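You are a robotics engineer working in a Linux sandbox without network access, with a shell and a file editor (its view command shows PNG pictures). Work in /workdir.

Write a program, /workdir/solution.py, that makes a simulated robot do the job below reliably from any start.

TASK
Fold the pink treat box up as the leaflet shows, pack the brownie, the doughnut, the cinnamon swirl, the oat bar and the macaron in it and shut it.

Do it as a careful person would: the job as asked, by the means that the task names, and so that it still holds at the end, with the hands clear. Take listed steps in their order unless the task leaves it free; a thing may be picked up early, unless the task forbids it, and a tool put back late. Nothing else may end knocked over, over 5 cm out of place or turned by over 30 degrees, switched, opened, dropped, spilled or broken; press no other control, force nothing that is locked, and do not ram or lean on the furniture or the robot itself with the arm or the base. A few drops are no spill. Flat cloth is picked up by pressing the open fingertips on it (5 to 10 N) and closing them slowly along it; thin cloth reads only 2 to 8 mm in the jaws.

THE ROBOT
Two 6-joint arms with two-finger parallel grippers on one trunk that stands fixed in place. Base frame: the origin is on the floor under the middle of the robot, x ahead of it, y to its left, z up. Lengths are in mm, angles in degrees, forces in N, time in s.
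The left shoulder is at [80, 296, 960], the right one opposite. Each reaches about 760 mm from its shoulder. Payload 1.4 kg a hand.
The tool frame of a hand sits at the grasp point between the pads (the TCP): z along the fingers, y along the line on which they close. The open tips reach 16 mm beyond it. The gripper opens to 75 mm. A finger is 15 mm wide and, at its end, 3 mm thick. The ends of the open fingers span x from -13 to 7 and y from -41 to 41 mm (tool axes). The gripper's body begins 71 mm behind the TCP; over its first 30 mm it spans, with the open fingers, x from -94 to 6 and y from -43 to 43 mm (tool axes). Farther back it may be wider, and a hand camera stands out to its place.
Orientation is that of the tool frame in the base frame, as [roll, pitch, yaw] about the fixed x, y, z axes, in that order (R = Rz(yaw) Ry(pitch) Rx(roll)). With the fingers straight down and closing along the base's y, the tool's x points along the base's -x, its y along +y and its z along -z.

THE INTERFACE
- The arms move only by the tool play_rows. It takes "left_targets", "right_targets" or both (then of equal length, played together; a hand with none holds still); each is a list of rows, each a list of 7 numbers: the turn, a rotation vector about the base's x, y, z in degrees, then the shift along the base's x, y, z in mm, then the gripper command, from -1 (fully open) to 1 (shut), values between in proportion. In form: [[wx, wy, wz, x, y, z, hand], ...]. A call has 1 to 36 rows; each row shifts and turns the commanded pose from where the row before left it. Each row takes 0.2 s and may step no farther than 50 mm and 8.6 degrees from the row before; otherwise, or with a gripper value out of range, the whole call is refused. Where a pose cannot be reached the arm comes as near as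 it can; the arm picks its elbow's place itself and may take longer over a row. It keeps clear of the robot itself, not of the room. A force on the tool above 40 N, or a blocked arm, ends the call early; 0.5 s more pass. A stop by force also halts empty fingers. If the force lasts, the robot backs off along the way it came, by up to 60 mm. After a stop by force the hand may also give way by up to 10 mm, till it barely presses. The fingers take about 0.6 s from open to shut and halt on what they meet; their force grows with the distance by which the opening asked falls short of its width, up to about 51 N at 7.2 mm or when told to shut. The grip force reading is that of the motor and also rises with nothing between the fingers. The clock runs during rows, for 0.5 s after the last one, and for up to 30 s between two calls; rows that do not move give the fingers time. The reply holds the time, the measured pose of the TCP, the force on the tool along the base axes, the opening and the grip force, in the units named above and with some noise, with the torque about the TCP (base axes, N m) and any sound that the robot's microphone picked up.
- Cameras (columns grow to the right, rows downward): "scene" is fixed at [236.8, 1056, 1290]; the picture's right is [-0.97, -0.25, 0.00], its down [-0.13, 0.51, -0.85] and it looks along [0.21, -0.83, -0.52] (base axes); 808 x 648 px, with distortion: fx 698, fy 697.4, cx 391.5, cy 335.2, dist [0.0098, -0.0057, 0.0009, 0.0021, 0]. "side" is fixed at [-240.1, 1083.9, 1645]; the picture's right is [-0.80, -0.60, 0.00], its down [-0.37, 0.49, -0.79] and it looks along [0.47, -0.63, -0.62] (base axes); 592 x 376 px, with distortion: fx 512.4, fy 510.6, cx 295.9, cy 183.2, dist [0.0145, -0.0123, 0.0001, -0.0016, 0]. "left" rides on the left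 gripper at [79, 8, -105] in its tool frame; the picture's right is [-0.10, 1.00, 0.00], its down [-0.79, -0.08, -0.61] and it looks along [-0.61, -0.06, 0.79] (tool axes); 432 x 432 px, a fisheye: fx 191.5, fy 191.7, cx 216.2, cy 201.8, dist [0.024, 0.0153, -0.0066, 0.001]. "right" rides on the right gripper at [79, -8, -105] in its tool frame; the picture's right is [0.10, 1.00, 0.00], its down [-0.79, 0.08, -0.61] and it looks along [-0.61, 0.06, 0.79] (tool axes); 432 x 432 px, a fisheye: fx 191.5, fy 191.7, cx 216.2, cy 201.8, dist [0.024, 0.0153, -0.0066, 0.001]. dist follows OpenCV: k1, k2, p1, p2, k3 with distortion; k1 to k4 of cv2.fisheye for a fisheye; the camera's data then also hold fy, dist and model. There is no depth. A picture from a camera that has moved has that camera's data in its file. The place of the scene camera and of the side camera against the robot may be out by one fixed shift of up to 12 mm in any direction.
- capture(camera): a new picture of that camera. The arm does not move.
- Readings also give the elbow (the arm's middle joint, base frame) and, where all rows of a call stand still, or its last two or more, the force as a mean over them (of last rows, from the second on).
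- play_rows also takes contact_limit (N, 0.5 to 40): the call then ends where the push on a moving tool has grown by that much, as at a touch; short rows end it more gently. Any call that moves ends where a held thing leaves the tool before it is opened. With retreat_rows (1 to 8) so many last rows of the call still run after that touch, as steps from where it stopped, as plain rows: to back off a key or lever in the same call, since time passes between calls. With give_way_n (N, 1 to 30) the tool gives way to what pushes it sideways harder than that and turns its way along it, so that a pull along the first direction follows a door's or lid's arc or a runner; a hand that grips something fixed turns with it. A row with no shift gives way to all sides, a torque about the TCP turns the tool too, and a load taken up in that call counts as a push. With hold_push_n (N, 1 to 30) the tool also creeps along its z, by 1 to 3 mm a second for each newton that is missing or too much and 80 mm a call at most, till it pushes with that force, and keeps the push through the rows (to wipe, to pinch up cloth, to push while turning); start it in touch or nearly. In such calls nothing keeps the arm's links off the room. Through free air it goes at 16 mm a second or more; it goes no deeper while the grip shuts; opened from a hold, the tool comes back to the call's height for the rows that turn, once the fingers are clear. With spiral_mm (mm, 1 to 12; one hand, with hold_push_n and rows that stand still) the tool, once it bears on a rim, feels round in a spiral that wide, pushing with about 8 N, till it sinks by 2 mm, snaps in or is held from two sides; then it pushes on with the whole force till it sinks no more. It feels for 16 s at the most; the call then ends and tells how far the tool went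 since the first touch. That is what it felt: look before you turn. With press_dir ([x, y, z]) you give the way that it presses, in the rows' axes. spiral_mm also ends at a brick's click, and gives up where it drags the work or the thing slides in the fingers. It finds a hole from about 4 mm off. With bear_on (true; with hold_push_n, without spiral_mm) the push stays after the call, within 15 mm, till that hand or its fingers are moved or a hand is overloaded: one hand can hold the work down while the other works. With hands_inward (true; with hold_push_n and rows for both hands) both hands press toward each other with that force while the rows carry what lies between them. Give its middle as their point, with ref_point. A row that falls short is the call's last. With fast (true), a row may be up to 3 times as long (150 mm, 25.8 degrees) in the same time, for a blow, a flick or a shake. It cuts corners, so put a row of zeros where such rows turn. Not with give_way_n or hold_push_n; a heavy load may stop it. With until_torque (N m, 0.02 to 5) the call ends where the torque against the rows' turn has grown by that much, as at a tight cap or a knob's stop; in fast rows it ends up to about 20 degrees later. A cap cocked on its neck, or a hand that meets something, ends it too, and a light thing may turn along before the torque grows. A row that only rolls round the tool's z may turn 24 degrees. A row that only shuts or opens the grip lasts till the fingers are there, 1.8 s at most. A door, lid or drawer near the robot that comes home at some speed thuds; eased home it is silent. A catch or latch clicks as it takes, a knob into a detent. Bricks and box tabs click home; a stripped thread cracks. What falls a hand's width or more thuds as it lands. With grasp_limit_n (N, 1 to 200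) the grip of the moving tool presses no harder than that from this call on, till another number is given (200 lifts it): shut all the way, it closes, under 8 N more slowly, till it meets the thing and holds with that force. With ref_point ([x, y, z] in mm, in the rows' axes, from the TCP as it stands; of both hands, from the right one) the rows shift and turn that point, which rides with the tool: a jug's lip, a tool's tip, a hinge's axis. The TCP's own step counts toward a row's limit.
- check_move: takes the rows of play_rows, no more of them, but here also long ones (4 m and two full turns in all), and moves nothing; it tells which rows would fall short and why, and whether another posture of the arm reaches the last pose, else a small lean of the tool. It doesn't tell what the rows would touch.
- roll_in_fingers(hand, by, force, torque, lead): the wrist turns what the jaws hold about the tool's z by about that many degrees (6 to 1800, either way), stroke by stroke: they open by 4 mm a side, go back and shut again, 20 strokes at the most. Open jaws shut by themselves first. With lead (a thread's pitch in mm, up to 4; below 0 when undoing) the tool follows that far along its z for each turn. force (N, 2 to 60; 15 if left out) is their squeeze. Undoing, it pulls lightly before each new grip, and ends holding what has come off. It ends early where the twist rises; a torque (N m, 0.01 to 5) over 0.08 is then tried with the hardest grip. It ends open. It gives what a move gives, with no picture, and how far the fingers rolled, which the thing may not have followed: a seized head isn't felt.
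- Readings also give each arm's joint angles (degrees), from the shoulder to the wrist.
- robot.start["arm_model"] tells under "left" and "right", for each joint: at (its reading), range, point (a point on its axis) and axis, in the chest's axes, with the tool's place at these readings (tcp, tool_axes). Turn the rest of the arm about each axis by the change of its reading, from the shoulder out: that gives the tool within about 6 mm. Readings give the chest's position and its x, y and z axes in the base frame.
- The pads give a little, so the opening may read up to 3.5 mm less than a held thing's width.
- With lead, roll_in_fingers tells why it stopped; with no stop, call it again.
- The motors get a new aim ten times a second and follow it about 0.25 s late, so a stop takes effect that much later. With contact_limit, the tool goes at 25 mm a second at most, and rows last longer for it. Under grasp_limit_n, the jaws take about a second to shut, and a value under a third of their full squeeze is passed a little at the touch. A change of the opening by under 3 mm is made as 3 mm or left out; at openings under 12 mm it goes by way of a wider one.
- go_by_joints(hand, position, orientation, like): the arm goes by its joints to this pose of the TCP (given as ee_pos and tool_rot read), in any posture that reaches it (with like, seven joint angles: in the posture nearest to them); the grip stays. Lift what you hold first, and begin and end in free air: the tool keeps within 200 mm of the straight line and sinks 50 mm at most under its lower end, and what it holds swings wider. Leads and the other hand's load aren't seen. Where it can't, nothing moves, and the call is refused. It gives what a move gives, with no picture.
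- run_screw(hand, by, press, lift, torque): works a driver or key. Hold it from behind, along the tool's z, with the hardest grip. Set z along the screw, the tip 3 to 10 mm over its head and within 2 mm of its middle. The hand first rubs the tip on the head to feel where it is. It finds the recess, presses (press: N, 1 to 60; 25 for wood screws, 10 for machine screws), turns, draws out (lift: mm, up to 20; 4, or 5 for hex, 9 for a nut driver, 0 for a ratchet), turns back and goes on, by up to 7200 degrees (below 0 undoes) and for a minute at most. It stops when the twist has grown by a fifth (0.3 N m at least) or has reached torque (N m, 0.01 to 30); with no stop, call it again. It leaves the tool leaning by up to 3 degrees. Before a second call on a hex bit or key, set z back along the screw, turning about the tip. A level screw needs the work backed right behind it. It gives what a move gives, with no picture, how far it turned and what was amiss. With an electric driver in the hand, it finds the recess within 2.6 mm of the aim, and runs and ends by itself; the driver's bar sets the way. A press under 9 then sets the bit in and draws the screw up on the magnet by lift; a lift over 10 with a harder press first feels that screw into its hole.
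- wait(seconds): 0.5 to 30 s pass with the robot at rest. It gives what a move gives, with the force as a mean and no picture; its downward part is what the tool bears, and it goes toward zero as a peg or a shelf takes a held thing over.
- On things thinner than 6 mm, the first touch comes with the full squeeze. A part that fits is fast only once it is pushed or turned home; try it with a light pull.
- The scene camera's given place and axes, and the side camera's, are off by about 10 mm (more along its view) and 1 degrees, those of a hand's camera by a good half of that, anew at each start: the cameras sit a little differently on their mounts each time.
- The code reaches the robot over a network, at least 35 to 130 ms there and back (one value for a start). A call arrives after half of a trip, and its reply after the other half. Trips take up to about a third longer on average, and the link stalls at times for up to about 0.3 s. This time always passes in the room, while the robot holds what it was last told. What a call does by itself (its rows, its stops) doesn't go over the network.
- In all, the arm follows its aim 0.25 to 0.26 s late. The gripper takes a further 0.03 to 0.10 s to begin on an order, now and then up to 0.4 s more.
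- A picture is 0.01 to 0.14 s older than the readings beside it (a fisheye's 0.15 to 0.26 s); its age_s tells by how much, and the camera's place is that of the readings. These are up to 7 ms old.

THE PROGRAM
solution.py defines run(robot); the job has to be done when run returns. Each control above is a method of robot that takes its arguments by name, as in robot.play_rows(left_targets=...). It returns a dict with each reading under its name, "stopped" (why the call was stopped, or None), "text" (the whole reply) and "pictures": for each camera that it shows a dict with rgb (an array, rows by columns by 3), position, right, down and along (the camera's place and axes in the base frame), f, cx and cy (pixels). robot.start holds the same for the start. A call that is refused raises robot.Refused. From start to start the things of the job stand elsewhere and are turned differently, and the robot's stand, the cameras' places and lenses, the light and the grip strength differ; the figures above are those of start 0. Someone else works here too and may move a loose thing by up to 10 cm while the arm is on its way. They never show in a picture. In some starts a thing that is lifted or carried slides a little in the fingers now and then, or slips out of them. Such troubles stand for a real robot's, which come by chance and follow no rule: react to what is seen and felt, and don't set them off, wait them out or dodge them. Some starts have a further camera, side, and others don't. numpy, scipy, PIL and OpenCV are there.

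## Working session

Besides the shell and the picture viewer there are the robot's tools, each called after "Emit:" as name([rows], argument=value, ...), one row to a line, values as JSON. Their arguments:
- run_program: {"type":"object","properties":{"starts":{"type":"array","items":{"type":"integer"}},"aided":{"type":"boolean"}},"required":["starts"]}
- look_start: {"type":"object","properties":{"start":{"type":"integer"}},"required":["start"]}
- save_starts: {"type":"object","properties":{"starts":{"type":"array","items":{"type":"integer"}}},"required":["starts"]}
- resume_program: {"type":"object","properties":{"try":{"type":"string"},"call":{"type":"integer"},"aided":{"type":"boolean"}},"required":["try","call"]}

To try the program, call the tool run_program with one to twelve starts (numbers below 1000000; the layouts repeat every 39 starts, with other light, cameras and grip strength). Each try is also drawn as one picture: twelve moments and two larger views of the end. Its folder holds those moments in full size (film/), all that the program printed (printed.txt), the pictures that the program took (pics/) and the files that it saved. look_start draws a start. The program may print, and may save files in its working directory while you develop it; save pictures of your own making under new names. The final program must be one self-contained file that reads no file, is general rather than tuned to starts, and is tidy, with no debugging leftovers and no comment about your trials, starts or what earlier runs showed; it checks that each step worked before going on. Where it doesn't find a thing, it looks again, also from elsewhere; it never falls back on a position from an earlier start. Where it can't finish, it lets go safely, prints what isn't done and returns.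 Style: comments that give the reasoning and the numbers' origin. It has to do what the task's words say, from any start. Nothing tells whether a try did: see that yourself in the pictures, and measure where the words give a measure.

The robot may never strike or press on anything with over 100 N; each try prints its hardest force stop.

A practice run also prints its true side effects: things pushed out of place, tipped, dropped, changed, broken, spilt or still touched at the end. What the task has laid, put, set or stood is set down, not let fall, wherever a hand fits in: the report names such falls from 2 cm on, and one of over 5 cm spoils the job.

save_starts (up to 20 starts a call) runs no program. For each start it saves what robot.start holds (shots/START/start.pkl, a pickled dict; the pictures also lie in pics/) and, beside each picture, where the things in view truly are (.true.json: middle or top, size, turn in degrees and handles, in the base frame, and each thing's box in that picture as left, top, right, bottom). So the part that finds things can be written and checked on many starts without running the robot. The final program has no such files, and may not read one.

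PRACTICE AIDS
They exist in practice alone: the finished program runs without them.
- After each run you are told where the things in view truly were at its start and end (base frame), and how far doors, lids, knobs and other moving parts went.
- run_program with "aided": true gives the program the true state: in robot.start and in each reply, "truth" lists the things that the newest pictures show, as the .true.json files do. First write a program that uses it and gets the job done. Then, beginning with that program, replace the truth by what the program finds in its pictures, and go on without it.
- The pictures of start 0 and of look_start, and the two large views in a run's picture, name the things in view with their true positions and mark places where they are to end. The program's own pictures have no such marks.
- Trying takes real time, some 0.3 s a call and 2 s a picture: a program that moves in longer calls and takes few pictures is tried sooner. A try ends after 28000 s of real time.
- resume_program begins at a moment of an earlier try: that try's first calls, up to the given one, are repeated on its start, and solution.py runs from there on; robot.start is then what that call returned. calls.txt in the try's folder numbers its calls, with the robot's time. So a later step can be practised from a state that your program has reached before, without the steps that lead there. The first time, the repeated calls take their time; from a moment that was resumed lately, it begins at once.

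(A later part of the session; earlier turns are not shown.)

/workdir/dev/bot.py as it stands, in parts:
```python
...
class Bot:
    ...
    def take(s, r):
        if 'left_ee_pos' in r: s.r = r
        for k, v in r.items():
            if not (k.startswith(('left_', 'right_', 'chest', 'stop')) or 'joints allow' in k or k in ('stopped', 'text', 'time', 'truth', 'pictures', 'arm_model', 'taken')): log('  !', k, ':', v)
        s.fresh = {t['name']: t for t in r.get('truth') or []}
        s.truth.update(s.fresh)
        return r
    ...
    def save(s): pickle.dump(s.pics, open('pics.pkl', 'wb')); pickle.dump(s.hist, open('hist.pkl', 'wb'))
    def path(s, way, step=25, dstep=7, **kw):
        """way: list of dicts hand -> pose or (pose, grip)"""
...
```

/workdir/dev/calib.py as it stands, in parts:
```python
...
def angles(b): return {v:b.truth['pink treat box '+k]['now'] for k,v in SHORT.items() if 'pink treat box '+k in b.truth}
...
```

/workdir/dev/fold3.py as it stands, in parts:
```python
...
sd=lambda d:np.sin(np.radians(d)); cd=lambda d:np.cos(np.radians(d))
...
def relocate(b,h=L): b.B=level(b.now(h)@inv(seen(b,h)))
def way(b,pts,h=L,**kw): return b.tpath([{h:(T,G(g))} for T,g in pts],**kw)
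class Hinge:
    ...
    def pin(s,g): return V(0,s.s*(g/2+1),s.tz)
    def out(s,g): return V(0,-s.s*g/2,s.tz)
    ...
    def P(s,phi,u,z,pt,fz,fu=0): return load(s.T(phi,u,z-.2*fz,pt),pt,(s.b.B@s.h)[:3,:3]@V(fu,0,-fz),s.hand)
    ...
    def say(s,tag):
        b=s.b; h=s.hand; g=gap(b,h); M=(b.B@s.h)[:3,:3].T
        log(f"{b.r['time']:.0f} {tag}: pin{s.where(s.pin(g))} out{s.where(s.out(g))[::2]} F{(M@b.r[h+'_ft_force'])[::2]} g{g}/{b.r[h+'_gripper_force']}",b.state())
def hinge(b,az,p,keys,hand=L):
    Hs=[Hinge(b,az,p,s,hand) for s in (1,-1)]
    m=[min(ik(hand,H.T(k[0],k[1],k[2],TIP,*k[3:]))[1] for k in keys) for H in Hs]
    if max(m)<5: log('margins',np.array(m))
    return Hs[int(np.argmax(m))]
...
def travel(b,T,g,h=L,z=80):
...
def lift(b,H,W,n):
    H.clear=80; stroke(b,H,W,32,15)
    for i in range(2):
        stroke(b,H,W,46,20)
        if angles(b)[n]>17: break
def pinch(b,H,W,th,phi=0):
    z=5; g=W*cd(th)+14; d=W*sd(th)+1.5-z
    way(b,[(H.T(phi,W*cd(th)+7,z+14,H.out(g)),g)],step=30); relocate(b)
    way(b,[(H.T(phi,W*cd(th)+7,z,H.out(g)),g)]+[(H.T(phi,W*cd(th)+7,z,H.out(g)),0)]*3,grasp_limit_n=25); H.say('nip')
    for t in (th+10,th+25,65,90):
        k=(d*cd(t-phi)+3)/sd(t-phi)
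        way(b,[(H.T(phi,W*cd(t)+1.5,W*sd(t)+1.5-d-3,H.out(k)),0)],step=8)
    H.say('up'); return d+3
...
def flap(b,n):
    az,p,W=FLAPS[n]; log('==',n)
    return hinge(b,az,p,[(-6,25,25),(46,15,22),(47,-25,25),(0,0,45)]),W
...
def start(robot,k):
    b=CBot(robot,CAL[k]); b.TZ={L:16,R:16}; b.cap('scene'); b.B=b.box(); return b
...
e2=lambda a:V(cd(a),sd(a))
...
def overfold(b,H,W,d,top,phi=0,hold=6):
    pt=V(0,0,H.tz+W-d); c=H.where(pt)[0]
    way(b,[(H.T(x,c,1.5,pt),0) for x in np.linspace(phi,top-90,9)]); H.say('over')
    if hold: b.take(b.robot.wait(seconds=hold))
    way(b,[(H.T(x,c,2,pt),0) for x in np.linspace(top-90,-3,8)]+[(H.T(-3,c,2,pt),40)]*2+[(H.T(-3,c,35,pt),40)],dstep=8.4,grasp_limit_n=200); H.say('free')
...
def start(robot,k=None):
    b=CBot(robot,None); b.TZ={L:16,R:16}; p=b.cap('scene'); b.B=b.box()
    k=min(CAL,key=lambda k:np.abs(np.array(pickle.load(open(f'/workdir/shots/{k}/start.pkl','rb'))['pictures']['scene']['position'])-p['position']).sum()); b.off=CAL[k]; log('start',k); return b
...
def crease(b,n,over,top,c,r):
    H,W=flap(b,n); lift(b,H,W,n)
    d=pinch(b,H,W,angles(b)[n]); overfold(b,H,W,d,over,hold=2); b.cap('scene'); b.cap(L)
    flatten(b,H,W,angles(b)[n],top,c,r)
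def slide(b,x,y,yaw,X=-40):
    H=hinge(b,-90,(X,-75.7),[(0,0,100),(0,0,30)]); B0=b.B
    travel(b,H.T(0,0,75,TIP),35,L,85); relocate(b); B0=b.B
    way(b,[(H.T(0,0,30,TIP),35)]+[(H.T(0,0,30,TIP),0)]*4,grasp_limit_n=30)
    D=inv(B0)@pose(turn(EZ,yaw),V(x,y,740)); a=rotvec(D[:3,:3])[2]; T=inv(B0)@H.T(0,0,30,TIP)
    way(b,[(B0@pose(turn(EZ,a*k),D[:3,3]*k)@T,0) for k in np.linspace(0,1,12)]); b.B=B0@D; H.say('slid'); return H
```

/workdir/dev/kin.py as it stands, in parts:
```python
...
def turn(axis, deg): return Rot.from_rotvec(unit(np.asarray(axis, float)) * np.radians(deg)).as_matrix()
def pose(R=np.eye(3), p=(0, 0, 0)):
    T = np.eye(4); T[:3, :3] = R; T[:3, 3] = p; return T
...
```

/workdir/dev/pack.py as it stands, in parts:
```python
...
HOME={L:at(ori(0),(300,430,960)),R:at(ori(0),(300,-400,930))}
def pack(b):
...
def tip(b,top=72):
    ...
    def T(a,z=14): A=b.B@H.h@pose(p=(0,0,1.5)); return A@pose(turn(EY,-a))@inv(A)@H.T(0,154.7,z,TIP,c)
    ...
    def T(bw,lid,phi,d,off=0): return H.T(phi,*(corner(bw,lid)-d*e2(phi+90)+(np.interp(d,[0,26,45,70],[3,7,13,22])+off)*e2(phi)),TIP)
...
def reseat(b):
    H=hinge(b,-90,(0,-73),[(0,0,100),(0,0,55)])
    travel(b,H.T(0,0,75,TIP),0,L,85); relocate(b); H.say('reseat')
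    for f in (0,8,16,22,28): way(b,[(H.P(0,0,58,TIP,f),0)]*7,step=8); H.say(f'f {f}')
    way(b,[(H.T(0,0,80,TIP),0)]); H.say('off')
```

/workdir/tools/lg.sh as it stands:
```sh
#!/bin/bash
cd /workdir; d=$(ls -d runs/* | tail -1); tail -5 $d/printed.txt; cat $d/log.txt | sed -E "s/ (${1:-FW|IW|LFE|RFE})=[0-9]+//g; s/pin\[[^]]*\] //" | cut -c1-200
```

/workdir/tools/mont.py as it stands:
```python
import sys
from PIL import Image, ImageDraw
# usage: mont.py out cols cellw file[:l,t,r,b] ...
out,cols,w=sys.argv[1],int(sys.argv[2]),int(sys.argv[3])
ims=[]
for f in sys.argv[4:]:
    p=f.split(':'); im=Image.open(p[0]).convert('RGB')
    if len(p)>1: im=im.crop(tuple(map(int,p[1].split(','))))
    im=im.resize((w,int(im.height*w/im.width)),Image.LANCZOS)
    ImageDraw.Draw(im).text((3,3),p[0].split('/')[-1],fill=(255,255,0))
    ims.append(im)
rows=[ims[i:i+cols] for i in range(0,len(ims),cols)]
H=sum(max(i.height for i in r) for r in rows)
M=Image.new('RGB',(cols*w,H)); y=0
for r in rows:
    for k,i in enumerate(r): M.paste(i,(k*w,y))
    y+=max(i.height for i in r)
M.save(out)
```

```bash
cd /workdir && tools/lg.sh 'LFE|RFE|LBE|RBE'
```

```text
start 33
== LW
margins [-13.9 -25.9]
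547 nip: out[31.7  8.3] F[ 2.3 15.5] g26.5/21.5 box 433,177,742,-7,t0 LS=89 FL=54 LW=36 RW=87
552 up: out[-4.  24.8] F[-0.2  4.2] g2.5/20.9 box 435,178,742,-7,t0 LS=89 FL=54 LW=88 RW=87
554 over: out[-20.9  23.1] F[1.9 4.8] g2.5/22.1 box 440,180,742,-7,t0 LS=89 FL=54 LW=123 RW=87
560 free: out[14.1 55.8] F[-0.2 -1.2] g40.1/0.1 box 436,179,742,-7,t0 LS=89 FL=54 LW=68 RW=87
571 slid: out[ 3.9 30.9] F[0.8 3.5] g8.8/28.2 box 397,173,743,-1,t1 FW=90 WT=78 IW=103 LS=89 RS=89 BW=-1
== LW
margins [ 1.4 -1.3]
581 pin: out[35.   2.9] F[ 2.5 22.7] g74.8/0.1 box 397,173,742,-1,t0 LS=89 FL=54 LW=68 RW=87
583 push 87: out[ 4.  12.3] F[-1.  18.5] g46.8/0.8 box 397,173,742,-1,t0 LS=89 FL=54 LW=98 RW=87
585 push 110: out[-9.2 19.4] F[ 0.2 22.9] g37.8/0.1 box 397,173,742,-1,t0 LS=89 FL=54 LW=119 RW=87
586 push 132: out[-19.4  13.6] F[-1.3 22.9] g25.2/0.0 box 397,173,742,-1,t0 LS=89 RS=89 FL=54 LW=147 RW=87
588 push 155: out[-30.4   5.3] F[-3.5 25.4] g11.1/22.5 box 397,173,742,-1,t0 LS=89 RS=89 FL=54 LW=170 RW=87
600 rest: out[32.5 58.8] F[-0.1 -1.8] g75.0/0.0 box 397,173,742,-1,t0 LS=89 FL=54 LW=101 RW=87
611 slid: out[ 5.4 30.2] F[0.2 2.7] g8.8/27.6 box 376,131,743,-1,t1 FW=90 WT=76 IW=104 LS=89 RS=89
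== tip 15.0 -55 1 0
617 grip: out[160.2  14.7] F[-0.3  1.4] g8.6/37.3 box 376,130,742,-1,t0 FW=90 WT=74 IW=106 LS=89 RS=89 BW=-0
619 tip 21: out[143.3  67.1] F[ 0.9 -0.5] g8.6/36.2 box 375,139,770,-1,t17 FW=90 WT=74 IW=106 LS=89 RS=89 BW=11
620 tip 46: out[101.3 123.8] F[0.6 1. ] g8.6/37.2 box 376,159,799,-1,t43 FW=90 WT=74 IW=106 LS=89 RS=89 BW=38
622 tip 72: out[ 37.8 157.5] F[0.8 2.4] g8.6/37.3 box 375,188,817,-1,t69 FW=90 WT=74 IW=106 LS=89 RS=89 BW=68
632 rest: out[171.7  77.5] F[ 0.6 -0.9] g34.6/0.0 box 375,110,769,0,t20 FW=86 WT=50 IW=88 LS=88 RS=88 BW=27
633 reseat: out[ 8.2 76.5] F[0.7 0.3] g8.2/57.3 box 433,130,790,-1,t1 FW=90 WT=59 IW=121 LS=88 RS=88 BW=21
637 f 0: out[ 5.7 59.1] F[-1.7  0.3] g8.2/57.1 box 503,133,772,0,t1 FW=90 WT=59 IW=121 LS=88 RS=88 BW=21
639 f 8: out[ 5.6 52.3] F[-0.5  0.8] g8.2/57.2 box 505,133,766,0,t1 FW=90 WT=59 IW=121 LS=88 RS=88 BW=21
641 f 16: out[ 4.8 45.1] F[-0.6  1.1] g8.2/57.1 box 508,133,760,0,t2 FW=90 WT=59 IW=120 LS=88 RS=88 BW=21
643 f 22: out[ 4.6 40.2] F[-1.4  1.6] g8.2/56.8 box 511,134,756,0,t3 FW=90 WT=59 IW=120 LS=88 RS=88 BW=21
645 f 28: out[ 4.4 34.3] F[0.3 2.1] g8.2/56.9 box 514,134,751,0,t4 FW=90 WT=59 IW=120 LS=88 RS=88 BW=21
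646 off: out[ 5.3 76.6] F[-0.1 -1.6] g8.2/57.4 box 507,133,790,0,t2 FW=90 WT=59 IW=120 LS=88 RS=88 BW=21
== cinnamon swirl left 22 [19.3 50.7  2.7 16.1]
grip: aim[ 0.  -0.  16.5] is[ 2.9  0.7 16.9] F[-1.2  0.3  0.4] g51.0/6.4N box 504,130,741,0,t0 FW=55 WT=41 IW=74 LS=86 RS=86 
over: aim[52.  38.  87.5] is[55.7 37.8 88.2] F[-5.1  0.7  0.1] g50.8/6.6N box 504,130,741,0,t0 FW=55 IW=74 RS=86 BW=16 RW=87 
down: aim[52.  38.  18.5] is[54.8 39.  19.6] F[-0.9  0.1  0.4] g50.8/6.4N box 504,130,741,0,t0 FW=55 IW=74 LS=86 RS=86 BW=16 
cinnamon swirl [55. 42. 14.] -74.0
== doughnut left 22 [16.5 56.7  2.7 27.9]
grip: aim[-0.   0.  16.5] is[ 1.4  2.8 16.1] F[ 0.1 -0.2  0.8] g44.9/3.6N box 505,130,741,0,t0 FW=54 WT=40 IW=74 LS=85 BW=16 
over: aim[-53.   38.   87.5] is[-49.9  38.8  87.9] F[-3.2  0.7  0.2] g44.9/3.4N box 505,130,741,0,t0 FW=54 IW=74 LS=85 RS=85 BW=16 LW=101 
down: aim[-53.   38.   18.5] is[-50.4  38.6  18.7] F[-0.6 -0.5  1.8] g44.9/3.7N box 505,130,741,0,t0 FW=54 WT=40 IW=74 LS=85 RS=85 BW=16 
doughnut [-50.  38.  14.] -108.0
== macaron left 22 [39.8 13.8 -3.2 55.3]
grip: aim[-0.   0.  16.5] is[ 1.8  2.3 17.1] F[1.  0.5 1.5] g41.4/2.4N box 505,130,741,0,t0 FW=54 WT=40 IW=74 LS=85 RS=85 
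over: aim[-1.  44.  87.5] is[ 1.1 43.2 86.7] F[ 0.7  0.  -0.4] g41.4/2.2N box 505,130,741,0,t0 FW=54 IW=74 LS=85 RS=85 BW=16 
down: aim[-1.  44.  18.5] is[ 0.4 43.7 19. ] F[-1.7  0.9  1.3] g41.4/2.4N box 505,130,741,0,t0 FW=54 IW=74 LS=85 RS=85 BW=16 
macaron [ 2. 42. 15.] -14.0
== oat bar left 12 [40.4  5.   9.8  8.2]
grip: aim[ 0.   0.  15.4] is[ 2.2 -0.5 15.7] F[-0.2  0.3  0.9] g38.9/3.5N box 505,130,741,0,t0 FW=54 WT=40 IW=74 LS=85 RS=85 
over: aim[ 34.  -22.   86.3] is[ 36.5 -23.6  86.5] F[-4.2  1.7 -0.9] g38.9/3.1N box 505,130,741,0,t0 FW=54 WT=40 IW=74 LS=85 RS=85 BW=16 
down: aim[ 34.  -22.   17.4] is[ 35.6 -22.7  18.2] F[-0.1 -0.2  0.5] g38.9/3.0N box 505,129,741,0,t0 FW=51 WT=40 IW=74 LS=84 RS=84 BW=16 
oat bar [ 47. -21.  14.] -180.0
== brownie left 0 [99.  33.1  8.5 25.7]
grip: aim[-0.  -0.  13.5] is[ 0.7  1.8 13.5] F[-0.4  0.1  1.1] g42.4/5.4N box 505,128,741,0,t0 FW=48 WT=41 IW=74 LS=84 BW=16 
over: aim[-45.  -22.   84.5] is[-42.8 -22.8  84.1] F[ 1.5 -0.8 -1.1] g42.4/4.9N box 505,128,741,0,t0 FW=48 WT=41 IW=74 LS=84 RS=84 BW=16 
down: aim[-45.  -22.   15.5] is[-44.8 -20.5  22.4] F[-0.9  2.2 10.1] g42.2/4.3N box 505,128,741,0,t0 FW=47 WT=40 IW=80 LS=88 RS=88 BW=16 
brownie [-43. -10.  17.] 179.0
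```

```bash
cd /workdir
cat > solution.py <<'E'
import sys; sys.path.insert(0,'/workdir/dev')
from pack import *
def run(robot):
    b=start(robot); b.strict=1; relocate(b)
    H=hinge(b,-90,(-53,-75.7),[(0,0,100),(0,0,55)])
    way(b,[(H.T(0,0,30,TIP),35),(H.T(0,0,80,TIP),35)]); H.say('up')
    H=hinge(b,-90,(0,-72),[(0,0,100),(0,0,55)])
    way(b,[(H.T(0,0,75,TIP),0)]*3); relocate(b); H.say('reseat')
    for f in (0,8,16,22,28,32,32,32): way(b,[(H.P(0,0,58,TIP,f),0)]*7,step=8); H.say(f'f {f}')
    way(b,[(H.T(0,0,80,TIP),0)]); H.say('off')
    H=slide(b,370,130,0); way(b,[(H.T(0,0,30,TIP),35)]*3); H.say('open')
    tip(b,90)
    b.cap('scene'); b.save()
E
```

```text
(no output)
```

Emit:
resume_program(try="064_start33", call=179, aided=true)

```text
start 33: the program ran to its end; ended at 411 s after 21 calls; force stops 0; side effects: none; picture: runs/076_start33/film.png
truly, at the start (base frame, mm): pink treat box middle [400.0, 278.0, 741.0], turned 7.0 degrees; brownie middle [222.0, -67.0, 766.0], turned -76.0 degrees; pink treat box inside top [400.0, 280.0, 743.0], turned 7.0 degrees; doughnut middle [305.0, -51.0, 763.0], turned -80.0 degrees; cinnamon swirl middle [389.0, -36.0, 763.0], turned -40.0 degrees; oat bar middle [263.0, -164.0, 763.0], turned 7.0 degrees; macaron middle [381.0, -142.0, 764.0], turned -80.0 degrees; pink treat box left front ear middle [292.0, 158.0, 741.0], turned to -0.0 degrees (shut 90.0, open 0.0); pink treat box wall top middle [418.0, 143.0, 741.0], turned to -0.0 degrees (shut 90.0, open 0.0); pink treat box front wall middle [414.0, 173.0, 741.0], turned to -0.0 degrees (shut 90.0, open 0.0); pink treat box inner wall middle [421.0, 114.0, 741.0], turned to -0.0 degrees (shut 90.0, open 0.0); pink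 treat box left side middle [278.0, 262.0, 741.0], turned to 0.0 degrees (shut 90.0, open 0.0); serving board middle [313.0, -106.0, 746.0], turned -80.0 degrees; pink treat box right front ear middle [536.0, 189.0, 741.0], turned to -0.0 degrees (shut 90.0, open 0.0); pink treat box left back ear middle [265.0, 366.0, 741.0], turned to 0.0 degrees (shut 90.0, open 0.0); pink treat box back wall middle [387.0, 383.0, 741.0], turned to -0.0 degrees (shut 90.0, open 0.0)
truly, at the end (base frame, mm): pink treat box middle [374.0, 138.0, 742.0], turned 0.0 degrees; brownie middle [222.0, -67.0, 766.0], turned -76.0 degrees; pink treat box inside top [374.0, 139.0, 743.0], turned 0.0 degrees; doughnut middle [305.0, -51.0, 763.0], turned -80.0 degrees; cinnamon swirl middle [389.0, -36.0, 763.0], turned -40.0 degrees; oat bar middle [263.0, -164.0, 763.0], turned 7.0 degrees; macaron middle [381.0, -142.0, 764.0], turned -80.0 degrees; pink treat box wall top middle [373.0, 62.0, 795.0], turned to 86.4 degrees (shut 90.0, open 0.0); pink treat box front wall middle [373.0, 58.0, 768.0], turned to 89.5 degrees (shut 90.0, open 0.0); pink treat box inner wall middle [373.0, 66.0, 769.0], turned to 92.8 degrees (shut 90.0, open 0.0); pink treat box left side middle [277.0, 138.0, 768.0], turned to 89.2 degrees (shut 90.0, open 0.0); pink treat box right front ear middle [441.0, 61.0, 768.0], turned to 89.6 degrees (shut 90.0, open 0.0); pink treat box left back ear middle [307.0, 217.0, 769.0], turned to 84.2 degrees (shut 90.0, open 0.0); serving board middle [313.0, -106.0, 746.0], turned -80.0 degrees; pink treat box right side middle [471.0, 137.0, 768.0], turned to 89.2 degrees (shut 90.0, open 0.0); pink treat box right back ear middle [442.0, 214.0, 769.0], turned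 to 88.1 degrees (shut 90.0, open 0.0)
truly, parts that move: pink treat box left front ear turns from 90 (shut) to 0 (open) degrees: -0 at the start, -0 to -0 on the way, -0 at the end; pink treat box wall top turns from 90 (shut) to 0 (open) degrees: -0 at the start, -0 to 89.7 on the way, 86.4 at the end; pink treat box front wall turns from 90 (shut) to 0 (open) degrees: -0 at the start, -0 to 90.5 on the way, 89.5 at the end; pink treat box inner wall turns from 90 (shut) to 0 (open) degrees: -0 at the start, -0 to 99.4 on the way, 92.8 at the end; pink treat box left side turns from 90 (shut) to 0 (open) degrees: 0 at the start, 0 to 89.2 on the way, 89.2 at the end; pink treat box right front ear turns from 90 (shut) to 0 (open) degrees: -0 at the start, -0 to 89.6 on the way, 89.6 at the end; pink treat box left back ear turns from 90 (shut) to 0 (open) degrees: 0 at the start, 0 to 84.2 on the way, 84.2 at the end; pink treat box back wall turns from 90 (shut) to 0 (open) degrees: -0 at the start, -1.3 to -0 on the way, -0.2 at the end
```

```bash
cd /workdir && tools/lg.sh 'LFE|RFE'
```

```text
start 33
380 up: out[17.8 78.8] F[-0.2 -1.3] g35.5/0.1 box 410,308,742,-1,t0 FW=90 WT=80 IW=99 LBE=84 RBE=88 LS=89 RS=89
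382 reseat: out[ 1.7 75.6] F[ 0.4 -0.6] g0.0/38.8 box 410,308,742,-1,t0 FW=90 WT=80 IW=99 LBE=84 RBE=88 LS=89 RS=89
384 f 0: out[ 0.5 60.4] F[0.2 0.7] g0.0/39.6 box 410,308,742,-1,t0 FW=90 WT=80 IW=99 LBE=84 RBE=88 LS=89 RS=89
386 f 8: out[ 0.3 56. ] F[0.1 4.9] g0.0/39.5 box 410,308,742,-1,t0 FW=90 WT=80 IW=99 LBE=84 RBE=88 LS=89 RS=89
388 f 16: out[ 0.  55.1] F[ 0.8 15.1] g0.0/39.7 box 410,308,742,-1,t0 FW=90 WT=80 IW=99 LBE=84 RBE=88 LS=89 RS=89
390 f 22: out[-0.3 54.2] F[-0.5 23.7] g0.0/39.2 box 410,308,742,-1,t0 FW=90 WT=80 IW=99 LBE=84 RBE=88 LS=89 RS=89
392 f 28: out[-0.3 53.2] F[-0.3 27.9] g0.0/39.4 box 410,308,742,-1,t0 FW=90 WT=83 IW=97 LBE=84 RBE=88 LS=89 RS=89
394 f 32: out[-1.4 51.7] F[-0.6 29.1] g0.0/39.7 box 410,308,742,-1,t0 FW=90 WT=89 IW=92 LBE=84 RBE=88 LS=89 RS=89
396 f 32: out[-1.4 51.6] F[ 0.3 29.2] g0.0/39.5 box 410,308,742,-1,t0 FW=90 WT=90 IW=91 LBE=84 RBE=88 LS=89 RS=89
398 f 32: out[-1.4 51.6] F[-0.6 28.9] g0.0/39.5 box 410,308,742,-1,t0 FW=90 WT=90 IW=91 LBE=84 RBE=88 LS=89 RS=89
399 off: out[-0.2 79.6] F[ 0.7 -2.1] g0.0/39.1 box 410,308,742,-1,t0 FW=90 WT=88 IW=91 LBE=84 RBE=88 LS=89 RS=89
407 slid: out[-0.7 33.2] F[-4.   3.9] g9.0/28.0 box 374,138,743,-1,t1 FW=90 WT=88 IW=92 LBE=84 RBE=88 LS=89 RS=89 BW=-1
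409 open: out[12.4 33.3] F[0.3 0.1] g35.1/0.1 box 374,138,742,0,t0 FW=90 WT=86 IW=93 LBE=84 RBE=88 LS=89 RS=89
== tip -15.148303420265208 -55 1 20
  ! left hand out of reach, approached as far as the arm can : row 5 (row 5: the arm would meet the other arm; short by 3.0 mm and 5.0 degrees)
STOP 
box 374,138,742,0,t0 FW=90 WT=86 IW=93 LBE=84 RBE=88 LS=89 RS=89
```

```bash
cd /workdir
cat > /tmp/t.py <<'E'
import sys; sys.path.insert(0,'/workdir/dev')
from pack import *
class b: TZ={L:16,R:16}
for yaw in (-20,0,15,30):
  for x in (330,370,410):
    o=[]
    for y in (80,130,200,280):
        b.B=pose(turn(EZ,yaw),V(x,y,740)); best=[]
        for X in (-55,0,55):
          for s in (1,-1):
            for c in (-20,-10,0,10,20,30,40,50):
                H=Hinge(b,-90,(X,79),s); T=H.T(0,154.7,20,TIP,c); A=b.B@H.h@pose(p=(0,0,1.5))
                best.append((round(min([ik(L,A@pose(turn(EY,-a))@inv(A)@T)[1] for a in np.linspace(0,92,9)])),X,s,c))
        o.append(max(best))
    print(yaw,x,o)
E
cd /tmp && python3 t.py
```

```text
-20 330 [(-13, 55, 1, 40), (-16, 55, 1, 50), (-21, -55, 1, 50), (-31, -55, 1, 50)]
-20 370 [(-5, 55, 1, 40), (-7, 55, 1, 50), (-13, 55, 1, 50), (-37, -55, 1, 50)]
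-20 410 [(3, 55, 1, 40), (1, 55, 1, 50), (-1, 55, 1, 50), (-44, -55, 1, 50)]
0 330 [(-20, -55, 1, 10), (-14, -55, 1, 20), (-8, -55, 1, 50), (-16, -55, 1, 50)]
0 370 [(-15, 55, 1, 30), (-18, 55, 1, 40), (-18, 55, 1, 50), (-15, 55, 1, 50)]
0 410 [(-7, 55, 1, 30), (-8, 55, 1, 30), (-8, 55, 1, 40), (-5, 55, 1, 50)]
15 330 [(-14, -55, -1, 0), (-8, -55, 1, 10), (-2, -55, 1, 30), (-8, -55, 1, 50)]
15 370 [(-24, 55, 1, 10), (-12, -55, -1, 10), (-15, -55, 1, 20), (-16, -55, 1, 40)]
15 410 [(-14, 55, 1, 10), (-16, 55, 1, 20), (-16, 55, 1, 30), (-12, 55, 1, 40)]
30 330 [(-27, 0, -1, -20), (-6, -55, 1, -10), (3, -55, 1, 10), (0, -55, 1, 30)]
30 370 [(-25, 0, -1, -20), (-9, -55, -1, -10), (-11, -55, 1, 0), (-10, -55, 1, 30)]
30 410 [(-21, 55, 1, 0), (-24, 55, 1, 10), (-22, -55, 1, -10), (-20, 55, 1, 30)]
```

```bash
cd /workdir && tail -3 runs/076_start33/calls.txt | cut -c1-100; cat > solution.py <<'E'
import sys; sys.path.insert(0,'/workdir/dev')
from pack import *
def run(robot):
    b=start(robot); travel(b,HOME[R],75,R,130); b.strict=1; relocate(b)
    H=slide(b,400,190,0); way(b,[(H.T(0,0,30,TIP),35)]*3)
    H,W=flap(b,'FL'); lift(b,H,W,'FL'); d=pinch(b,H,W,angles(b)['FL']); overfold(b,H,W,d,108,hold=0)
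    crease(b,'RW',125,160,-42,22)
    H=slide(b,400,190,0); way(b,[(H.T(0,0,30,TIP),35)]*3)
    crease(b,'LW',125,150,-42,22)
    H=slide(b,370,130,0); way(b,[(H.T(0,0,30,TIP),35)]*3)
    tip(b); pack(b)
    b.cap('scene'); b.save()
E
```

```text
198 409.0 s play_rows
199 410.6 s play_rows
200 410.6 s capture
```

Emit:
resume_program(try="076_start33", call=200, aided=true)

```text
start 33: the program ran to its end; ended at 780 s after 189 calls; force stops 0; side effects: none; picture: runs/077_start33/film.png
truly, at the start (base frame, mm): pink treat box middle [400.0, 278.0, 741.0], turned 7.0 degrees; brownie middle [222.0, -67.0, 766.0], turned -76.0 degrees; pink treat box inside top [400.0, 280.0, 743.0], turned 7.0 degrees; doughnut middle [305.0, -51.0, 763.0], turned -80.0 degrees; cinnamon swirl middle [389.0, -36.0, 763.0], turned -40.0 degrees; oat bar middle [263.0, -164.0, 763.0], turned 7.0 degrees; macaron middle [381.0, -142.0, 764.0], turned -80.0 degrees; pink treat box left front ear middle [292.0, 158.0, 741.0], turned to -0.0 degrees (shut 90.0, open 0.0); pink treat box wall top middle [418.0, 143.0, 741.0], turned to -0.0 degrees (shut 90.0, open 0.0); pink treat box front wall middle [414.0, 173.0, 741.0], turned to -0.0 degrees (shut 90.0, open 0.0); pink treat box inner wall middle [421.0, 114.0, 741.0], turned to -0.0 degrees (shut 90.0, open 0.0); pink treat box left side middle [278.0, 262.0, 741.0], turned to 0.0 degrees (shut 90.0, open 0.0); serving board middle [313.0, -106.0, 746.0], turned -80.0 degrees; pink treat box right front ear middle [536.0, 189.0, 741.0], turned to -0.0 degrees (shut 90.0, open 0.0); pink treat box left back ear middle [265.0, 366.0, 741.0], turned to 0.0 degrees (shut 90.0, open 0.0); pink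 treat box back wall middle [387.0, 383.0, 741.0], turned to -0.0 degrees (shut 90.0, open 0.0)
truly, at the end (base frame, mm): pink treat box middle [374.0, 133.0, 741.0], turned 0.0 degrees; brownie middle [331.0, 118.0, 757.0], turned -180.0 degrees; pink treat box inside top [374.0, 135.0, 743.0], turned 0.0 degrees; doughnut middle [319.0, 169.0, 754.0], turned 79.0 degrees; cinnamon swirl middle [420.0, 169.0, 754.0], turned 30.0 degrees; oat bar middle [416.0, 111.0, 754.0], turned -180.0 degrees; macaron middle [366.0, 176.0, 755.0], turned 15.0 degrees; pink treat box wall top middle [374.0, 57.0, 795.0], turned to 77.3 degrees (shut 90.0, open 0.0); pink treat box left side middle [277.0, 134.0, 768.0], turned to 89.1 degrees (shut 90.0, open 0.0); pink treat box inner wall middle [374.0, 61.0, 770.0], turned to 101.8 degrees (shut 90.0, open 0.0); pink treat box front wall middle [374.0, 54.0, 768.0], turned to 89.6 degrees (shut 90.0, open 0.0); pink treat box left back ear middle [307.0, 212.0, 768.0], turned to 85.1 degrees (shut 90.0, open 0.0); pink treat box right front ear middle [441.0, 57.0, 768.0], turned to 89.6 degrees (shut 90.0, open 0.0); pink treat box back wall middle [375.0, 236.0, 754.0], turned to 27.9 degrees (shut 90.0, open 0.0); pink treat box right side middle [471.0, 133.0, 768.0], turned to 89.1 degrees (shut 90.0, open 0.0); pink treat box right back ear middle [442.0, 210.0, 768.0], turned to 87.7 degrees (shut 90.0, open 0.0)
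truly, parts that move: pink treat box left front ear turns from 90 (shut) to 0 (open) degrees: -0 at the start, -0 to 89.6 on the way, 89.6 at the end; pink treat box wall top turns from 90 (shut) to 0 (open) degrees: -0 at the start, -0 to 89.7 on the way, 77.3 at the end; pink treat box front wall turns from 90 (shut) to 0 (open) degrees: -0 at the start, -0 to 90.5 on the way, 89.6 at the end; pink treat box inner wall turns from 90 (shut) to 0 (open) degrees: -0 at the start, -0 to 101.8 on the way, 101.8 at the end; pink treat box left side turns from 90 (shut) to 0 (open) degrees: 0 at the start, 0 to 89.2 on the way, 89.1 at the end; pink treat box right front ear turns from 90 (shut) to 0 (open) degrees: -0 at the start, -0 to 89.8 on the way, 89.6 at the end; pink treat box left back ear turns from 90 (shut) to 0 (open) degrees: 0 at the start, 0 to 88.1 on the way, 85.1 at the end; pink treat box back wall turns from 90 (shut) to 0 (open) degrees: -0 at the start, -1.3 to 69 on the way, 27.9 at the end
```

```bash
cd /workdir && tools/lg.sh 'LFE|RFE|LBE|RBE|FW|LS|RS|IW' | grep -v -E '^(grip|over|down):'
```

```text
start 33
422 slid: out[ 6.8 30.8] F[1.3 1.1] g9.0/26.2 box 400,188,742,0,t0 WT=86
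== FL
433 bite: out[41.8 -1.7] F[ 2.5 17.6] g49.1/14.4 box 400,190,742,0,t0
435 top: out[31.4 23.1] F[ 5.4 13.5] g41.4/9.9 box 400,188,741,0,t0 FL=34
437 let go: out[44. 49.] F[-0.1 -1.2] g61.1/0.1 box 400,187,742,0,t0 FL=11
444 bite: out[40.1 -1.5] F[ 3.2 18.9] g47.2/16.3 box 400,188,742,0,t0 FL=12
448 top: out[21.7 32.2] F[ 0.9 14. ] g33.6/15.6 box 400,187,742,0,t0 FL=64
450 let go: out[31.5 59.6] F[ 0.5 -0.3] g53.8/0.0 box 400,184,742,0,t0 FL=30
456 nip: out[29.9 11.6] F[ 0.9 14.4] g22.3/21.4 box 400,183,742,0,t0 FL=42
459 up: out[-0.8 25.4] F[1.2 4.9] g2.5/20.7 box 400,183,742,0,t0 FL=88
462 over: out[-8.7 24.9] F[0.3 3.2] g2.5/21.0 box 399,183,742,0,t0 FL=106
465 free: out[19.3 54.8] F[-1.1 -1.1] g40.1/0.1 box 400,179,742,0,t0 FL=54
== RW
476 bite: out[42.3 -2.1] F[ 2.9 18.6] g50.6/16.2 box 400,179,742,0,t0 FL=54 RW=1
479 top: out[20.4 15.8] F[ 2.8 13. ] g31.7/0.2 box 399,178,742,0,t0 FL=54 RW=10
481 let go: out[32.9 42.9] F[ 2.7 -1.8] g51.4/0.0 box 398,178,742,0,t0 FL=54 RW=10
490 bite: out[41.7 -1.4] F[ 4.4 18. ] g47.5/16.3 box 399,178,742,0,t0 FL=54 RW=11
493 top: out[21.8 29. ] F[ 1.5 12.9] g35.5/15.2 box 397,178,742,0,t0 FL=54 RW=61
495 let go: out[32.1 56.5] F[ 1.7 -1.8] g56.1/0.0 box 396,177,742,0,t0 FL=54 RW=28
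501 nip: out[31. 13.] F[ 1.  11.9] g20.8/21.7 box 394,177,742,1,t0 FL=54 RW=39
507 up: out[-1.4 30.2] F[-1.7  5.8] g2.5/21.0 box 394,177,742,1,t0 FL=54 RW=88
509 over: out[-12.6  26.8] F[1.8 1.6] g2.3/21.8 box 399,179,742,0,t0 FL=54 RW=124
515 free: out[18.7 57.3] F[-0.3 -1.4] g39.9/0.0 box 399,180,741,1,t0 FL=54 RW=69
518 pin: out[33.9  2.6] F[-1.4 15.5] g75.0/0.1 box 399,180,742,1,t0 FL=54 RW=69
521 push 89: out[ 5.3 12.9] F[-1. 18.] g48.3/0.1 box 399,180,742,0,t0 FL=54 RW=90
523 push 113: out[-11.   16.5] F[-1.3 22. ] g37.0/0.1 box 400,180,742,0,t0 FL=54 RW=114
525 push 136: out[-21.8   9.4] F[ 0.1 17.1] g21.8/0.1 box 400,180,742,0,t0 FL=54 RW=142
526 push 160: out[-25.9   6. ] F[-4.3 23.5] g15.5/16.8 box 400,180,742,0,t0 FL=54 RW=149
538 rest: out[33.7 58.6] F[-1.1 -0.9] g75.0/0.1 box 399,180,742,1,t0 FL=54 RW=87
549 slid: out[ 8.4 31.6] F[2.6 3.9] g9.0/27.6 box 401,186,741,1,t0 WT=84
== LW
margins [-1.2 -5. ]
561 bite: out[39.8 -1. ] F[ 4.9 25.7] g48.5/13.4 box 406,184,742,-1,t0 FL=54 LW=1 RW=87
564 top: out[22.3 19. ] F[ 4.4 14.1] g32.8/0.0 box 406,183,742,-1,t0 FL=54 LW=9 RW=87
566 let go: out[33.4 42.9] F[ 0.9 -0.6] g52.5/0.1 box 407,183,742,-1,t0 FL=54 LW=9 RW=87
573 bite: out[34.6 -0.8] F[ 4.9 23.1] g46.0/16.6 box 413,180,742,-4,t0 FL=54 LW=10 RW=87
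577 top: out[17.8 33. ] F[ 0.9 13.4] g37.8/13.7 box 413,180,742,-4,t0 FL=54 LW=60 RW=87
579 let go: out[25.6 58.9] F[-2.3 -1.2] g57.8/0.0 box 415,180,742,-4,t0 FL=54 LW=25 RW=87
587 nip: out[35.8  8.4] F[ 3.6 15.4] g26.7/20.0 box 417,179,742,-5,t0 FL=54 LW=30 RW=87
593 up: out[-1.4 31. ] F[1.7 5.2] g2.5/22.4 box 417,179,742,-5,t0 FL=54 LW=88 RW=87
596 over: out[-17.6  28.3] F[1.3 4. ] g2.3/21.5 box 417,180,742,-5,t0 FL=54 LW=124 RW=87
602 free: out[19.  60.4] F[ 0.5 -2.1] g39.9/0.0 box 413,179,742,-4,t0 FL=54 LW=69 RW=87
605 pin: out[37.7  4. ] F[ 2.3 21.8] g74.8/0.0 box 413,179,742,-4,t0 FL=54 LW=69 RW=87
607 push 86: out[ 4.  11.6] F[-0.6 19.1] g43.3/0.1 box 413,179,742,-4,t0 FL=54 LW=99 RW=87
609 push 108: out[-7.5 20.1] F[ 1.6 18.6] g36.5/0.1 box 412,179,742,-4,t0 FL=54 LW=118 RW=87
611 push 129: out[-15.1  16.8] F[ 0.2 20.1] g27.7/0.0 box 412,179,742,-4,t0 FL=54 LW=134 RW=87
613 push 150: out[-23.7   8.4] F[-4.4 20. ] g13.2/17.9 box 412,179,742,-4,t0 FL=54 LW=160 RW=87
624 rest: out[37.5 59.5] F[ 0.6 -1.8] g74.8/0.0 box 412,179,742,-4,t0 FL=54 LW=95 RW=87
635 slid: out[ 1.6 31.4] F[-2.2  2. ] g9.0/30.2 box 373,135,742,0,t1 WT=83 BW=-1
== tip 15.0 -55 1 0
642 grip: out[159.1  15.6] F[0.7 0.4] g8.6/36.7 box 373,134,742,0,t0 WT=81
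643 tip 21: out[141.8  68.8] F[1.9 0.3] g8.6/36.9 box 373,144,771,0,t18 WT=81 BW=12
645 tip 46: out[100.7 124.4] F[0.8 1.2] g8.8/37.4 box 375,163,799,1,t43 WT=81 BW=39 LW=95
646 tip 72: out[ 37.2 157.3] F[0.5 2.6] g8.8/37.5 box 373,192,816,0,t69 WT=81 BW=69 LW=95
656 rest: out[172.1  79.3] F[-1.  -1.6] g34.6/0.1 box 374,133,741,-1,t0 WT=77 BW=28
== cinnamon swirl right 46 [10.2 25.4  3.1 35.2]
cinnamon swirl [46. 36. 14.] 30.0
== doughnut right 22 [12.3 17.5  2.7 11.3]
doughnut [-50.  31.  14.] 75.0
== macaron right 30 [37.8 17.4 -4.  16. ]
macaron [-8. 43. 15.] 15.0
== oat bar left 12 [40.4  5.   2.6 47.5]
oat bar [ 42. -22.  14.] -180.0
== brownie left 0 [99.  33.1  8.5 41.5]
brownie [-43. -15.  17.] -180.0
```

```bash
cd /workdir && tail -1 runs/077_start33/calls.txt
cat >> dev/pack.py <<'E'
def shut(b):
    M=ori(90,45,90); p=V(-12,0,16); S=lambda d,z: b.B@at(M,(0,-80.5-d,z),p)
    travel(b,S(15,40),60,R,90); relocate(b,R); way(b,[(S(0,35),60)],R); BR=b.B
    H=hinge(b,90,(0,79),[(-20,150,70),(-40,10,160),(-40,0,100),(0,-130,56)]); A=angles(b); log('== shut')
    def T(bw,phi,d,off=0): return H.T(phi,*(V(0,1.5)+202.5*e2(bw)+1.5*e2(bw-90)-d*e2(phi+90)+(np.interp(d,[0,26,45,70],[3,7,13,22])+off)*e2(phi)),TIP)
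    def U(lid,r,phi,off=0): return H.T(phi,*(V(0,54.7)+r*e2(90+lid)+(3+off)*e2(lid)),TIP)
    bw=A['BW']; travel(b,T(bw,-20,40,15),0,L,150); relocate(b)
    way(b,[(T(bw+(75-bw)*k,-20-20*k,40-10*k),0) for k in np.linspace(0,1,10)]+[(U(0,115,-40),0)],step=20); H.say('raise')
    way(b,[(U(x,115-x,-40),0) for x in (5,10,15,20,25,30)]); H.say('break')
    way(b,[(U(15,r,-40),0) for r in (80,60,40)],step=12); H.say('low')
    way(b,[(U(lid,r,-40,-2),0) for lid,r in ((25,40),(35,40),(45,40),(52,40))],step=8); H.say('lid 52'); b.cap('scene')
    BL=b.B; b.B=BR; F=Hinge(b,-90,(0,79),1,R); f2=lambda a:V(sd(a),cd(a))
    def fork(lid,fl,d=25,up=0,c=-20):
        k=V(-2,54.7)+147.8*f2(lid); a=k-25*f2(lid)+1.5*f2(lid-90); z=k+d*f2(lid+fl)+1.5*f2(lid+fl-90)
        g=np.linalg.norm(z-a); return F.T(np.degrees(np.arctan2(*(z-a)[::-1])),*(z+(0,up)),F.out(g)+V(-9,0,0),cant),g
    m,F.s,cant=max((min(20,*[ik(R,Hinge(b,-90,(0,79),s,R).T(phi,u,z,TIP,c))[1] for phi,u,z in ((5,120,165),(-35,140,70),(0,120,56))])-abs(c)/5,s,c) for s in (1,-1) for c in (0,10,20,30)); log(m,F.s,cant)
    b.by(R,(0,-60,60)); way(b,[(F.T(-10,220,150,TIP,cant),45),fork(52,54,up=25)],R); b.cap(R); b.cap('scene')
    way(b,[fork(x,54) for x in (52,56,60,64)],R,step=8); F.say('caught'); b.cap(R); b.cap('scene')
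    b.B=BL; way(b,[(H.T(-40,20,85,TIP),0),(H.T(-15,12,30,TIP),0),(H.T(-15,6,30,TIP),0)]); H.say('stop'); b.B=BR
    for fl in ((60,67,74),(81,88,95),(102,109,116)): way(b,[fork(64,x) for x in fl],R,step=6); F.say(f'fl {fl[-1]}')
    b.cap(R); b.cap('scene')
    for lid,fl,d in ((68,113,25),(72,109,25),(76,104,23),(79,98,19),(81,94,16)): way(b,[fork(lid,fl,d)]*2,R,step=6); F.say(f'lid {lid}')
    b.cap(R); b.cap('scene')
    for lid,phi in ((81,-20),(82,0),(86,8),(89,8),(90.5,8)): way(b,[(F.T(phi,*(V(-2,56.2)+120*f2(lid)),F.pin(25)+V(-9,0,0),cant),25)]*2,R,step=6); F.say(f'home {lid}')
    b.take(b.robot.wait(seconds=3)); b.by(R,(0,0,12)); F.say('up'); b.by(R,(0,0,70)); b.take(b.robot.wait(seconds=10)); b.cap(R); b.cap('scene'); F.say('end')
E
cat > solution.py <<'E'
import sys; sys.path.insert(0,'/workdir/dev')
from pack import *
def run(robot):
    b=start(robot); b.strict=1; relocate(b)
    reseat(b); shut(b)
    b.cap('scene'); b.save()
E
sed -i 's/for f in (0,8,16,22,28): way(b,\[(H.P(0,0,58,TIP,f),0)\]\*7/for f in (0,12,24,32,32): way(b,[(H.P(0,0,58,TIP,f),0)]*7/' dev/pack.py
```

```text
389 780.2 s capture
```

Emit:
resume_program(try="077_start33", call=389, aided=true)

```text
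start 33: the program ran to its end; ended at 800 s after 12 calls; force stops 0; side effects: none; picture: runs/078_start33/film.png
truly, at the start (base frame, mm): pink treat box middle [400.0, 278.0, 741.0], turned 7.0 degrees; brownie middle [222.0, -67.0, 766.0], turned -76.0 degrees; pink treat box inside top [400.0, 280.0, 743.0], turned 7.0 degrees; doughnut middle [305.0, -51.0, 763.0], turned -80.0 degrees; cinnamon swirl middle [389.0, -36.0, 763.0], turned -40.0 degrees; oat bar middle [263.0, -164.0, 763.0], turned 7.0 degrees; macaron middle [381.0, -142.0, 764.0], turned -80.0 degrees; pink treat box left front ear middle [292.0, 158.0, 741.0], turned to -0.0 degrees (shut 90.0, open 0.0); pink treat box wall top middle [418.0, 143.0, 741.0], turned to -0.0 degrees (shut 90.0, open 0.0); pink treat box front wall middle [414.0, 173.0, 741.0], turned to -0.0 degrees (shut 90.0, open 0.0); pink treat box inner wall middle [421.0, 114.0, 741.0], turned to -0.0 degrees (shut 90.0, open 0.0); pink treat box left side middle [278.0, 262.0, 741.0], turned to 0.0 degrees (shut 90.0, open 0.0); serving board middle [313.0, -106.0, 746.0], turned -80.0 degrees; pink treat box right front ear middle [536.0, 189.0, 741.0], turned to -0.0 degrees (shut 90.0, open 0.0); pink treat box left back ear middle [265.0, 366.0, 741.0], turned to 0.0 degrees (shut 90.0, open 0.0); pink treat box back wall middle [387.0, 383.0, 741.0], turned to -0.0 degrees (shut 90.0, open 0.0)
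truly, at the end (base frame, mm): pink treat box middle [374.0, 133.0, 741.0], turned 0.0 degrees; brownie middle [331.0, 118.0, 757.0], turned -180.0 degrees; pink treat box inside top [374.0, 135.0, 743.0], turned 0.0 degrees; doughnut middle [319.0, 169.0, 754.0], turned 79.0 degrees; cinnamon swirl middle [420.0, 169.0, 754.0], turned 30.0 degrees; oat bar middle [416.0, 111.0, 754.0], turned -180.0 degrees; macaron middle [366.0, 176.0, 755.0], turned 15.0 degrees; pink treat box wall top middle [374.0, 57.0, 795.0], turned to 87.2 degrees (shut 90.0, open 0.0); pink treat box inner wall middle [374.0, 61.0, 769.0], turned to 92.0 degrees (shut 90.0, open 0.0); pink treat box front wall middle [374.0, 54.0, 768.0], turned to 89.5 degrees (shut 90.0, open 0.0); pink treat box right front ear middle [441.0, 57.0, 768.0], turned to 89.6 degrees (shut 90.0, open 0.0); pink treat box right side middle [471.0, 133.0, 768.0], turned to 89.2 degrees (shut 90.0, open 0.0); pink treat box left side middle [277.0, 134.0, 768.0], turned to 89.2 degrees (shut 90.0, open 0.0); pink treat box right back ear middle [442.0, 210.0, 768.0], turned to 87.7 degrees (shut 90.0, open 0.0); pink treat box left back ear middle [307.0, 212.0, 768.0], turned to 85.1 degrees (shut 90.0, open 0.0); serving board middle [313.0, -106.0, 746.0], turned -80.0 degrees
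truly, parts that move: pink treat box left front ear turns from 90 (shut) to 0 (open) degrees: -0 at the start, -0 to 90 on the way, 89.6 at the end; pink treat box wall top turns from 90 (shut) to 0 (open) degrees: -0 at the start, -0 to 88.6 on the way, 87.2 at the end; pink treat box front wall turns from 90 (shut) to 0 (open) degrees: -0 at the start, -0 to 90.5 on the way, 89.5 at the end; pink treat box inner wall turns from 90 (shut) to 0 (open) degrees: -0 at the start, -0 to 101.8 on the way, 92 at the end; pink treat box left side turns from 90 (shut) to 0 (open) degrees: 0 at the start, 0 to 89.2 on the way, 89.2 at the end; pink treat box right front ear turns from 90 (shut) to 0 (open) degrees: -0 at the start, -0 to 90 on the way, 89.6 at the end; pink treat box left back ear turns from 90 (shut) to 0 (open) degrees: 0 at the start, 0 to 88.1 on the way, 85.1 at the end; pink treat box back wall turns from 90 (shut) to 0 (open) degrees: -0 at the start, -0.1 to 69 on the way, 27.9 at the end
```

```bash
cd /workdir && tools/lg.sh 'LFE|RFE|FW|LS|RS|IW'; d=$(ls -d runs/* | tail -1); python3 tools/mont.py out/a.png 4 400 $(ls $d/pics/*.png | tail -13 | head -12)
```

```text
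start 33
784 reseat: out[-0.9 78.7] F[-0.3  0.8] g0.0/43.6 box 374,133,741,0,t0 WT=77 LBE=85 RBE=88 BW=28
786 f 0: out[-0.5 61.1] F[-1.2 -0.3] g0.0/43.7 box 374,133,741,0,t0 WT=77 LBE=85 RBE=88 BW=28
788 f 12: out[-0.6 56.8] F[ 1.  10.8] g0.0/43.6 box 374,133,741,0,t0 WT=77 LBE=85 RBE=88 BW=28
791 f 24: out[-1.2 54.6] F[ 0.8 22.1] g0.0/43.8 box 374,133,741,0,t0 WT=83 LBE=85 RBE=88 BW=28
793 f 32: out[-2.2 51.6] F[-1.3 28.7] g0.0/43.9 box 374,133,741,0,t0 WT=88 LBE=85 RBE=88 BW=28
795 f 32: out[-2.3 51.6] F[-1.5 28.3] g0.0/43.7 box 374,133,741,0,t0 WT=89 LBE=85 RBE=88 BW=28
796 off: out[-0.8 81.5] F[-0.8 -1. ] g0.0/44.4 box 374,133,741,0,t0 WT=87 LBE=85 RBE=88 BW=28
  ! right hand out of reach, approached as far as the arm can : row 16 (row 16: the arm would meet the other arm; short by 16.0 mm and 3.0 degrees)
STOP 
box 374,133,741,0,t0 WT=87 LBE=85 RBE=88
```

```bash
cd /workdir && tail -5 runs/078_start33/calls.txt; cat > solution.py <<'E'
import sys; sys.path.insert(0,'/workdir/dev')
from pack import *
def run(robot):
    b=start(robot); b.strict=1; travel(b,HOME[L],0,L,170)
    shut(b)
    b.cap('scene'); b.save()
E
```

```text
397 792.7 s play_rows
398 794.6 s play_rows
399 795.7 s play_rows
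400 799.7 s play_rows
401 799.8 s capture
```

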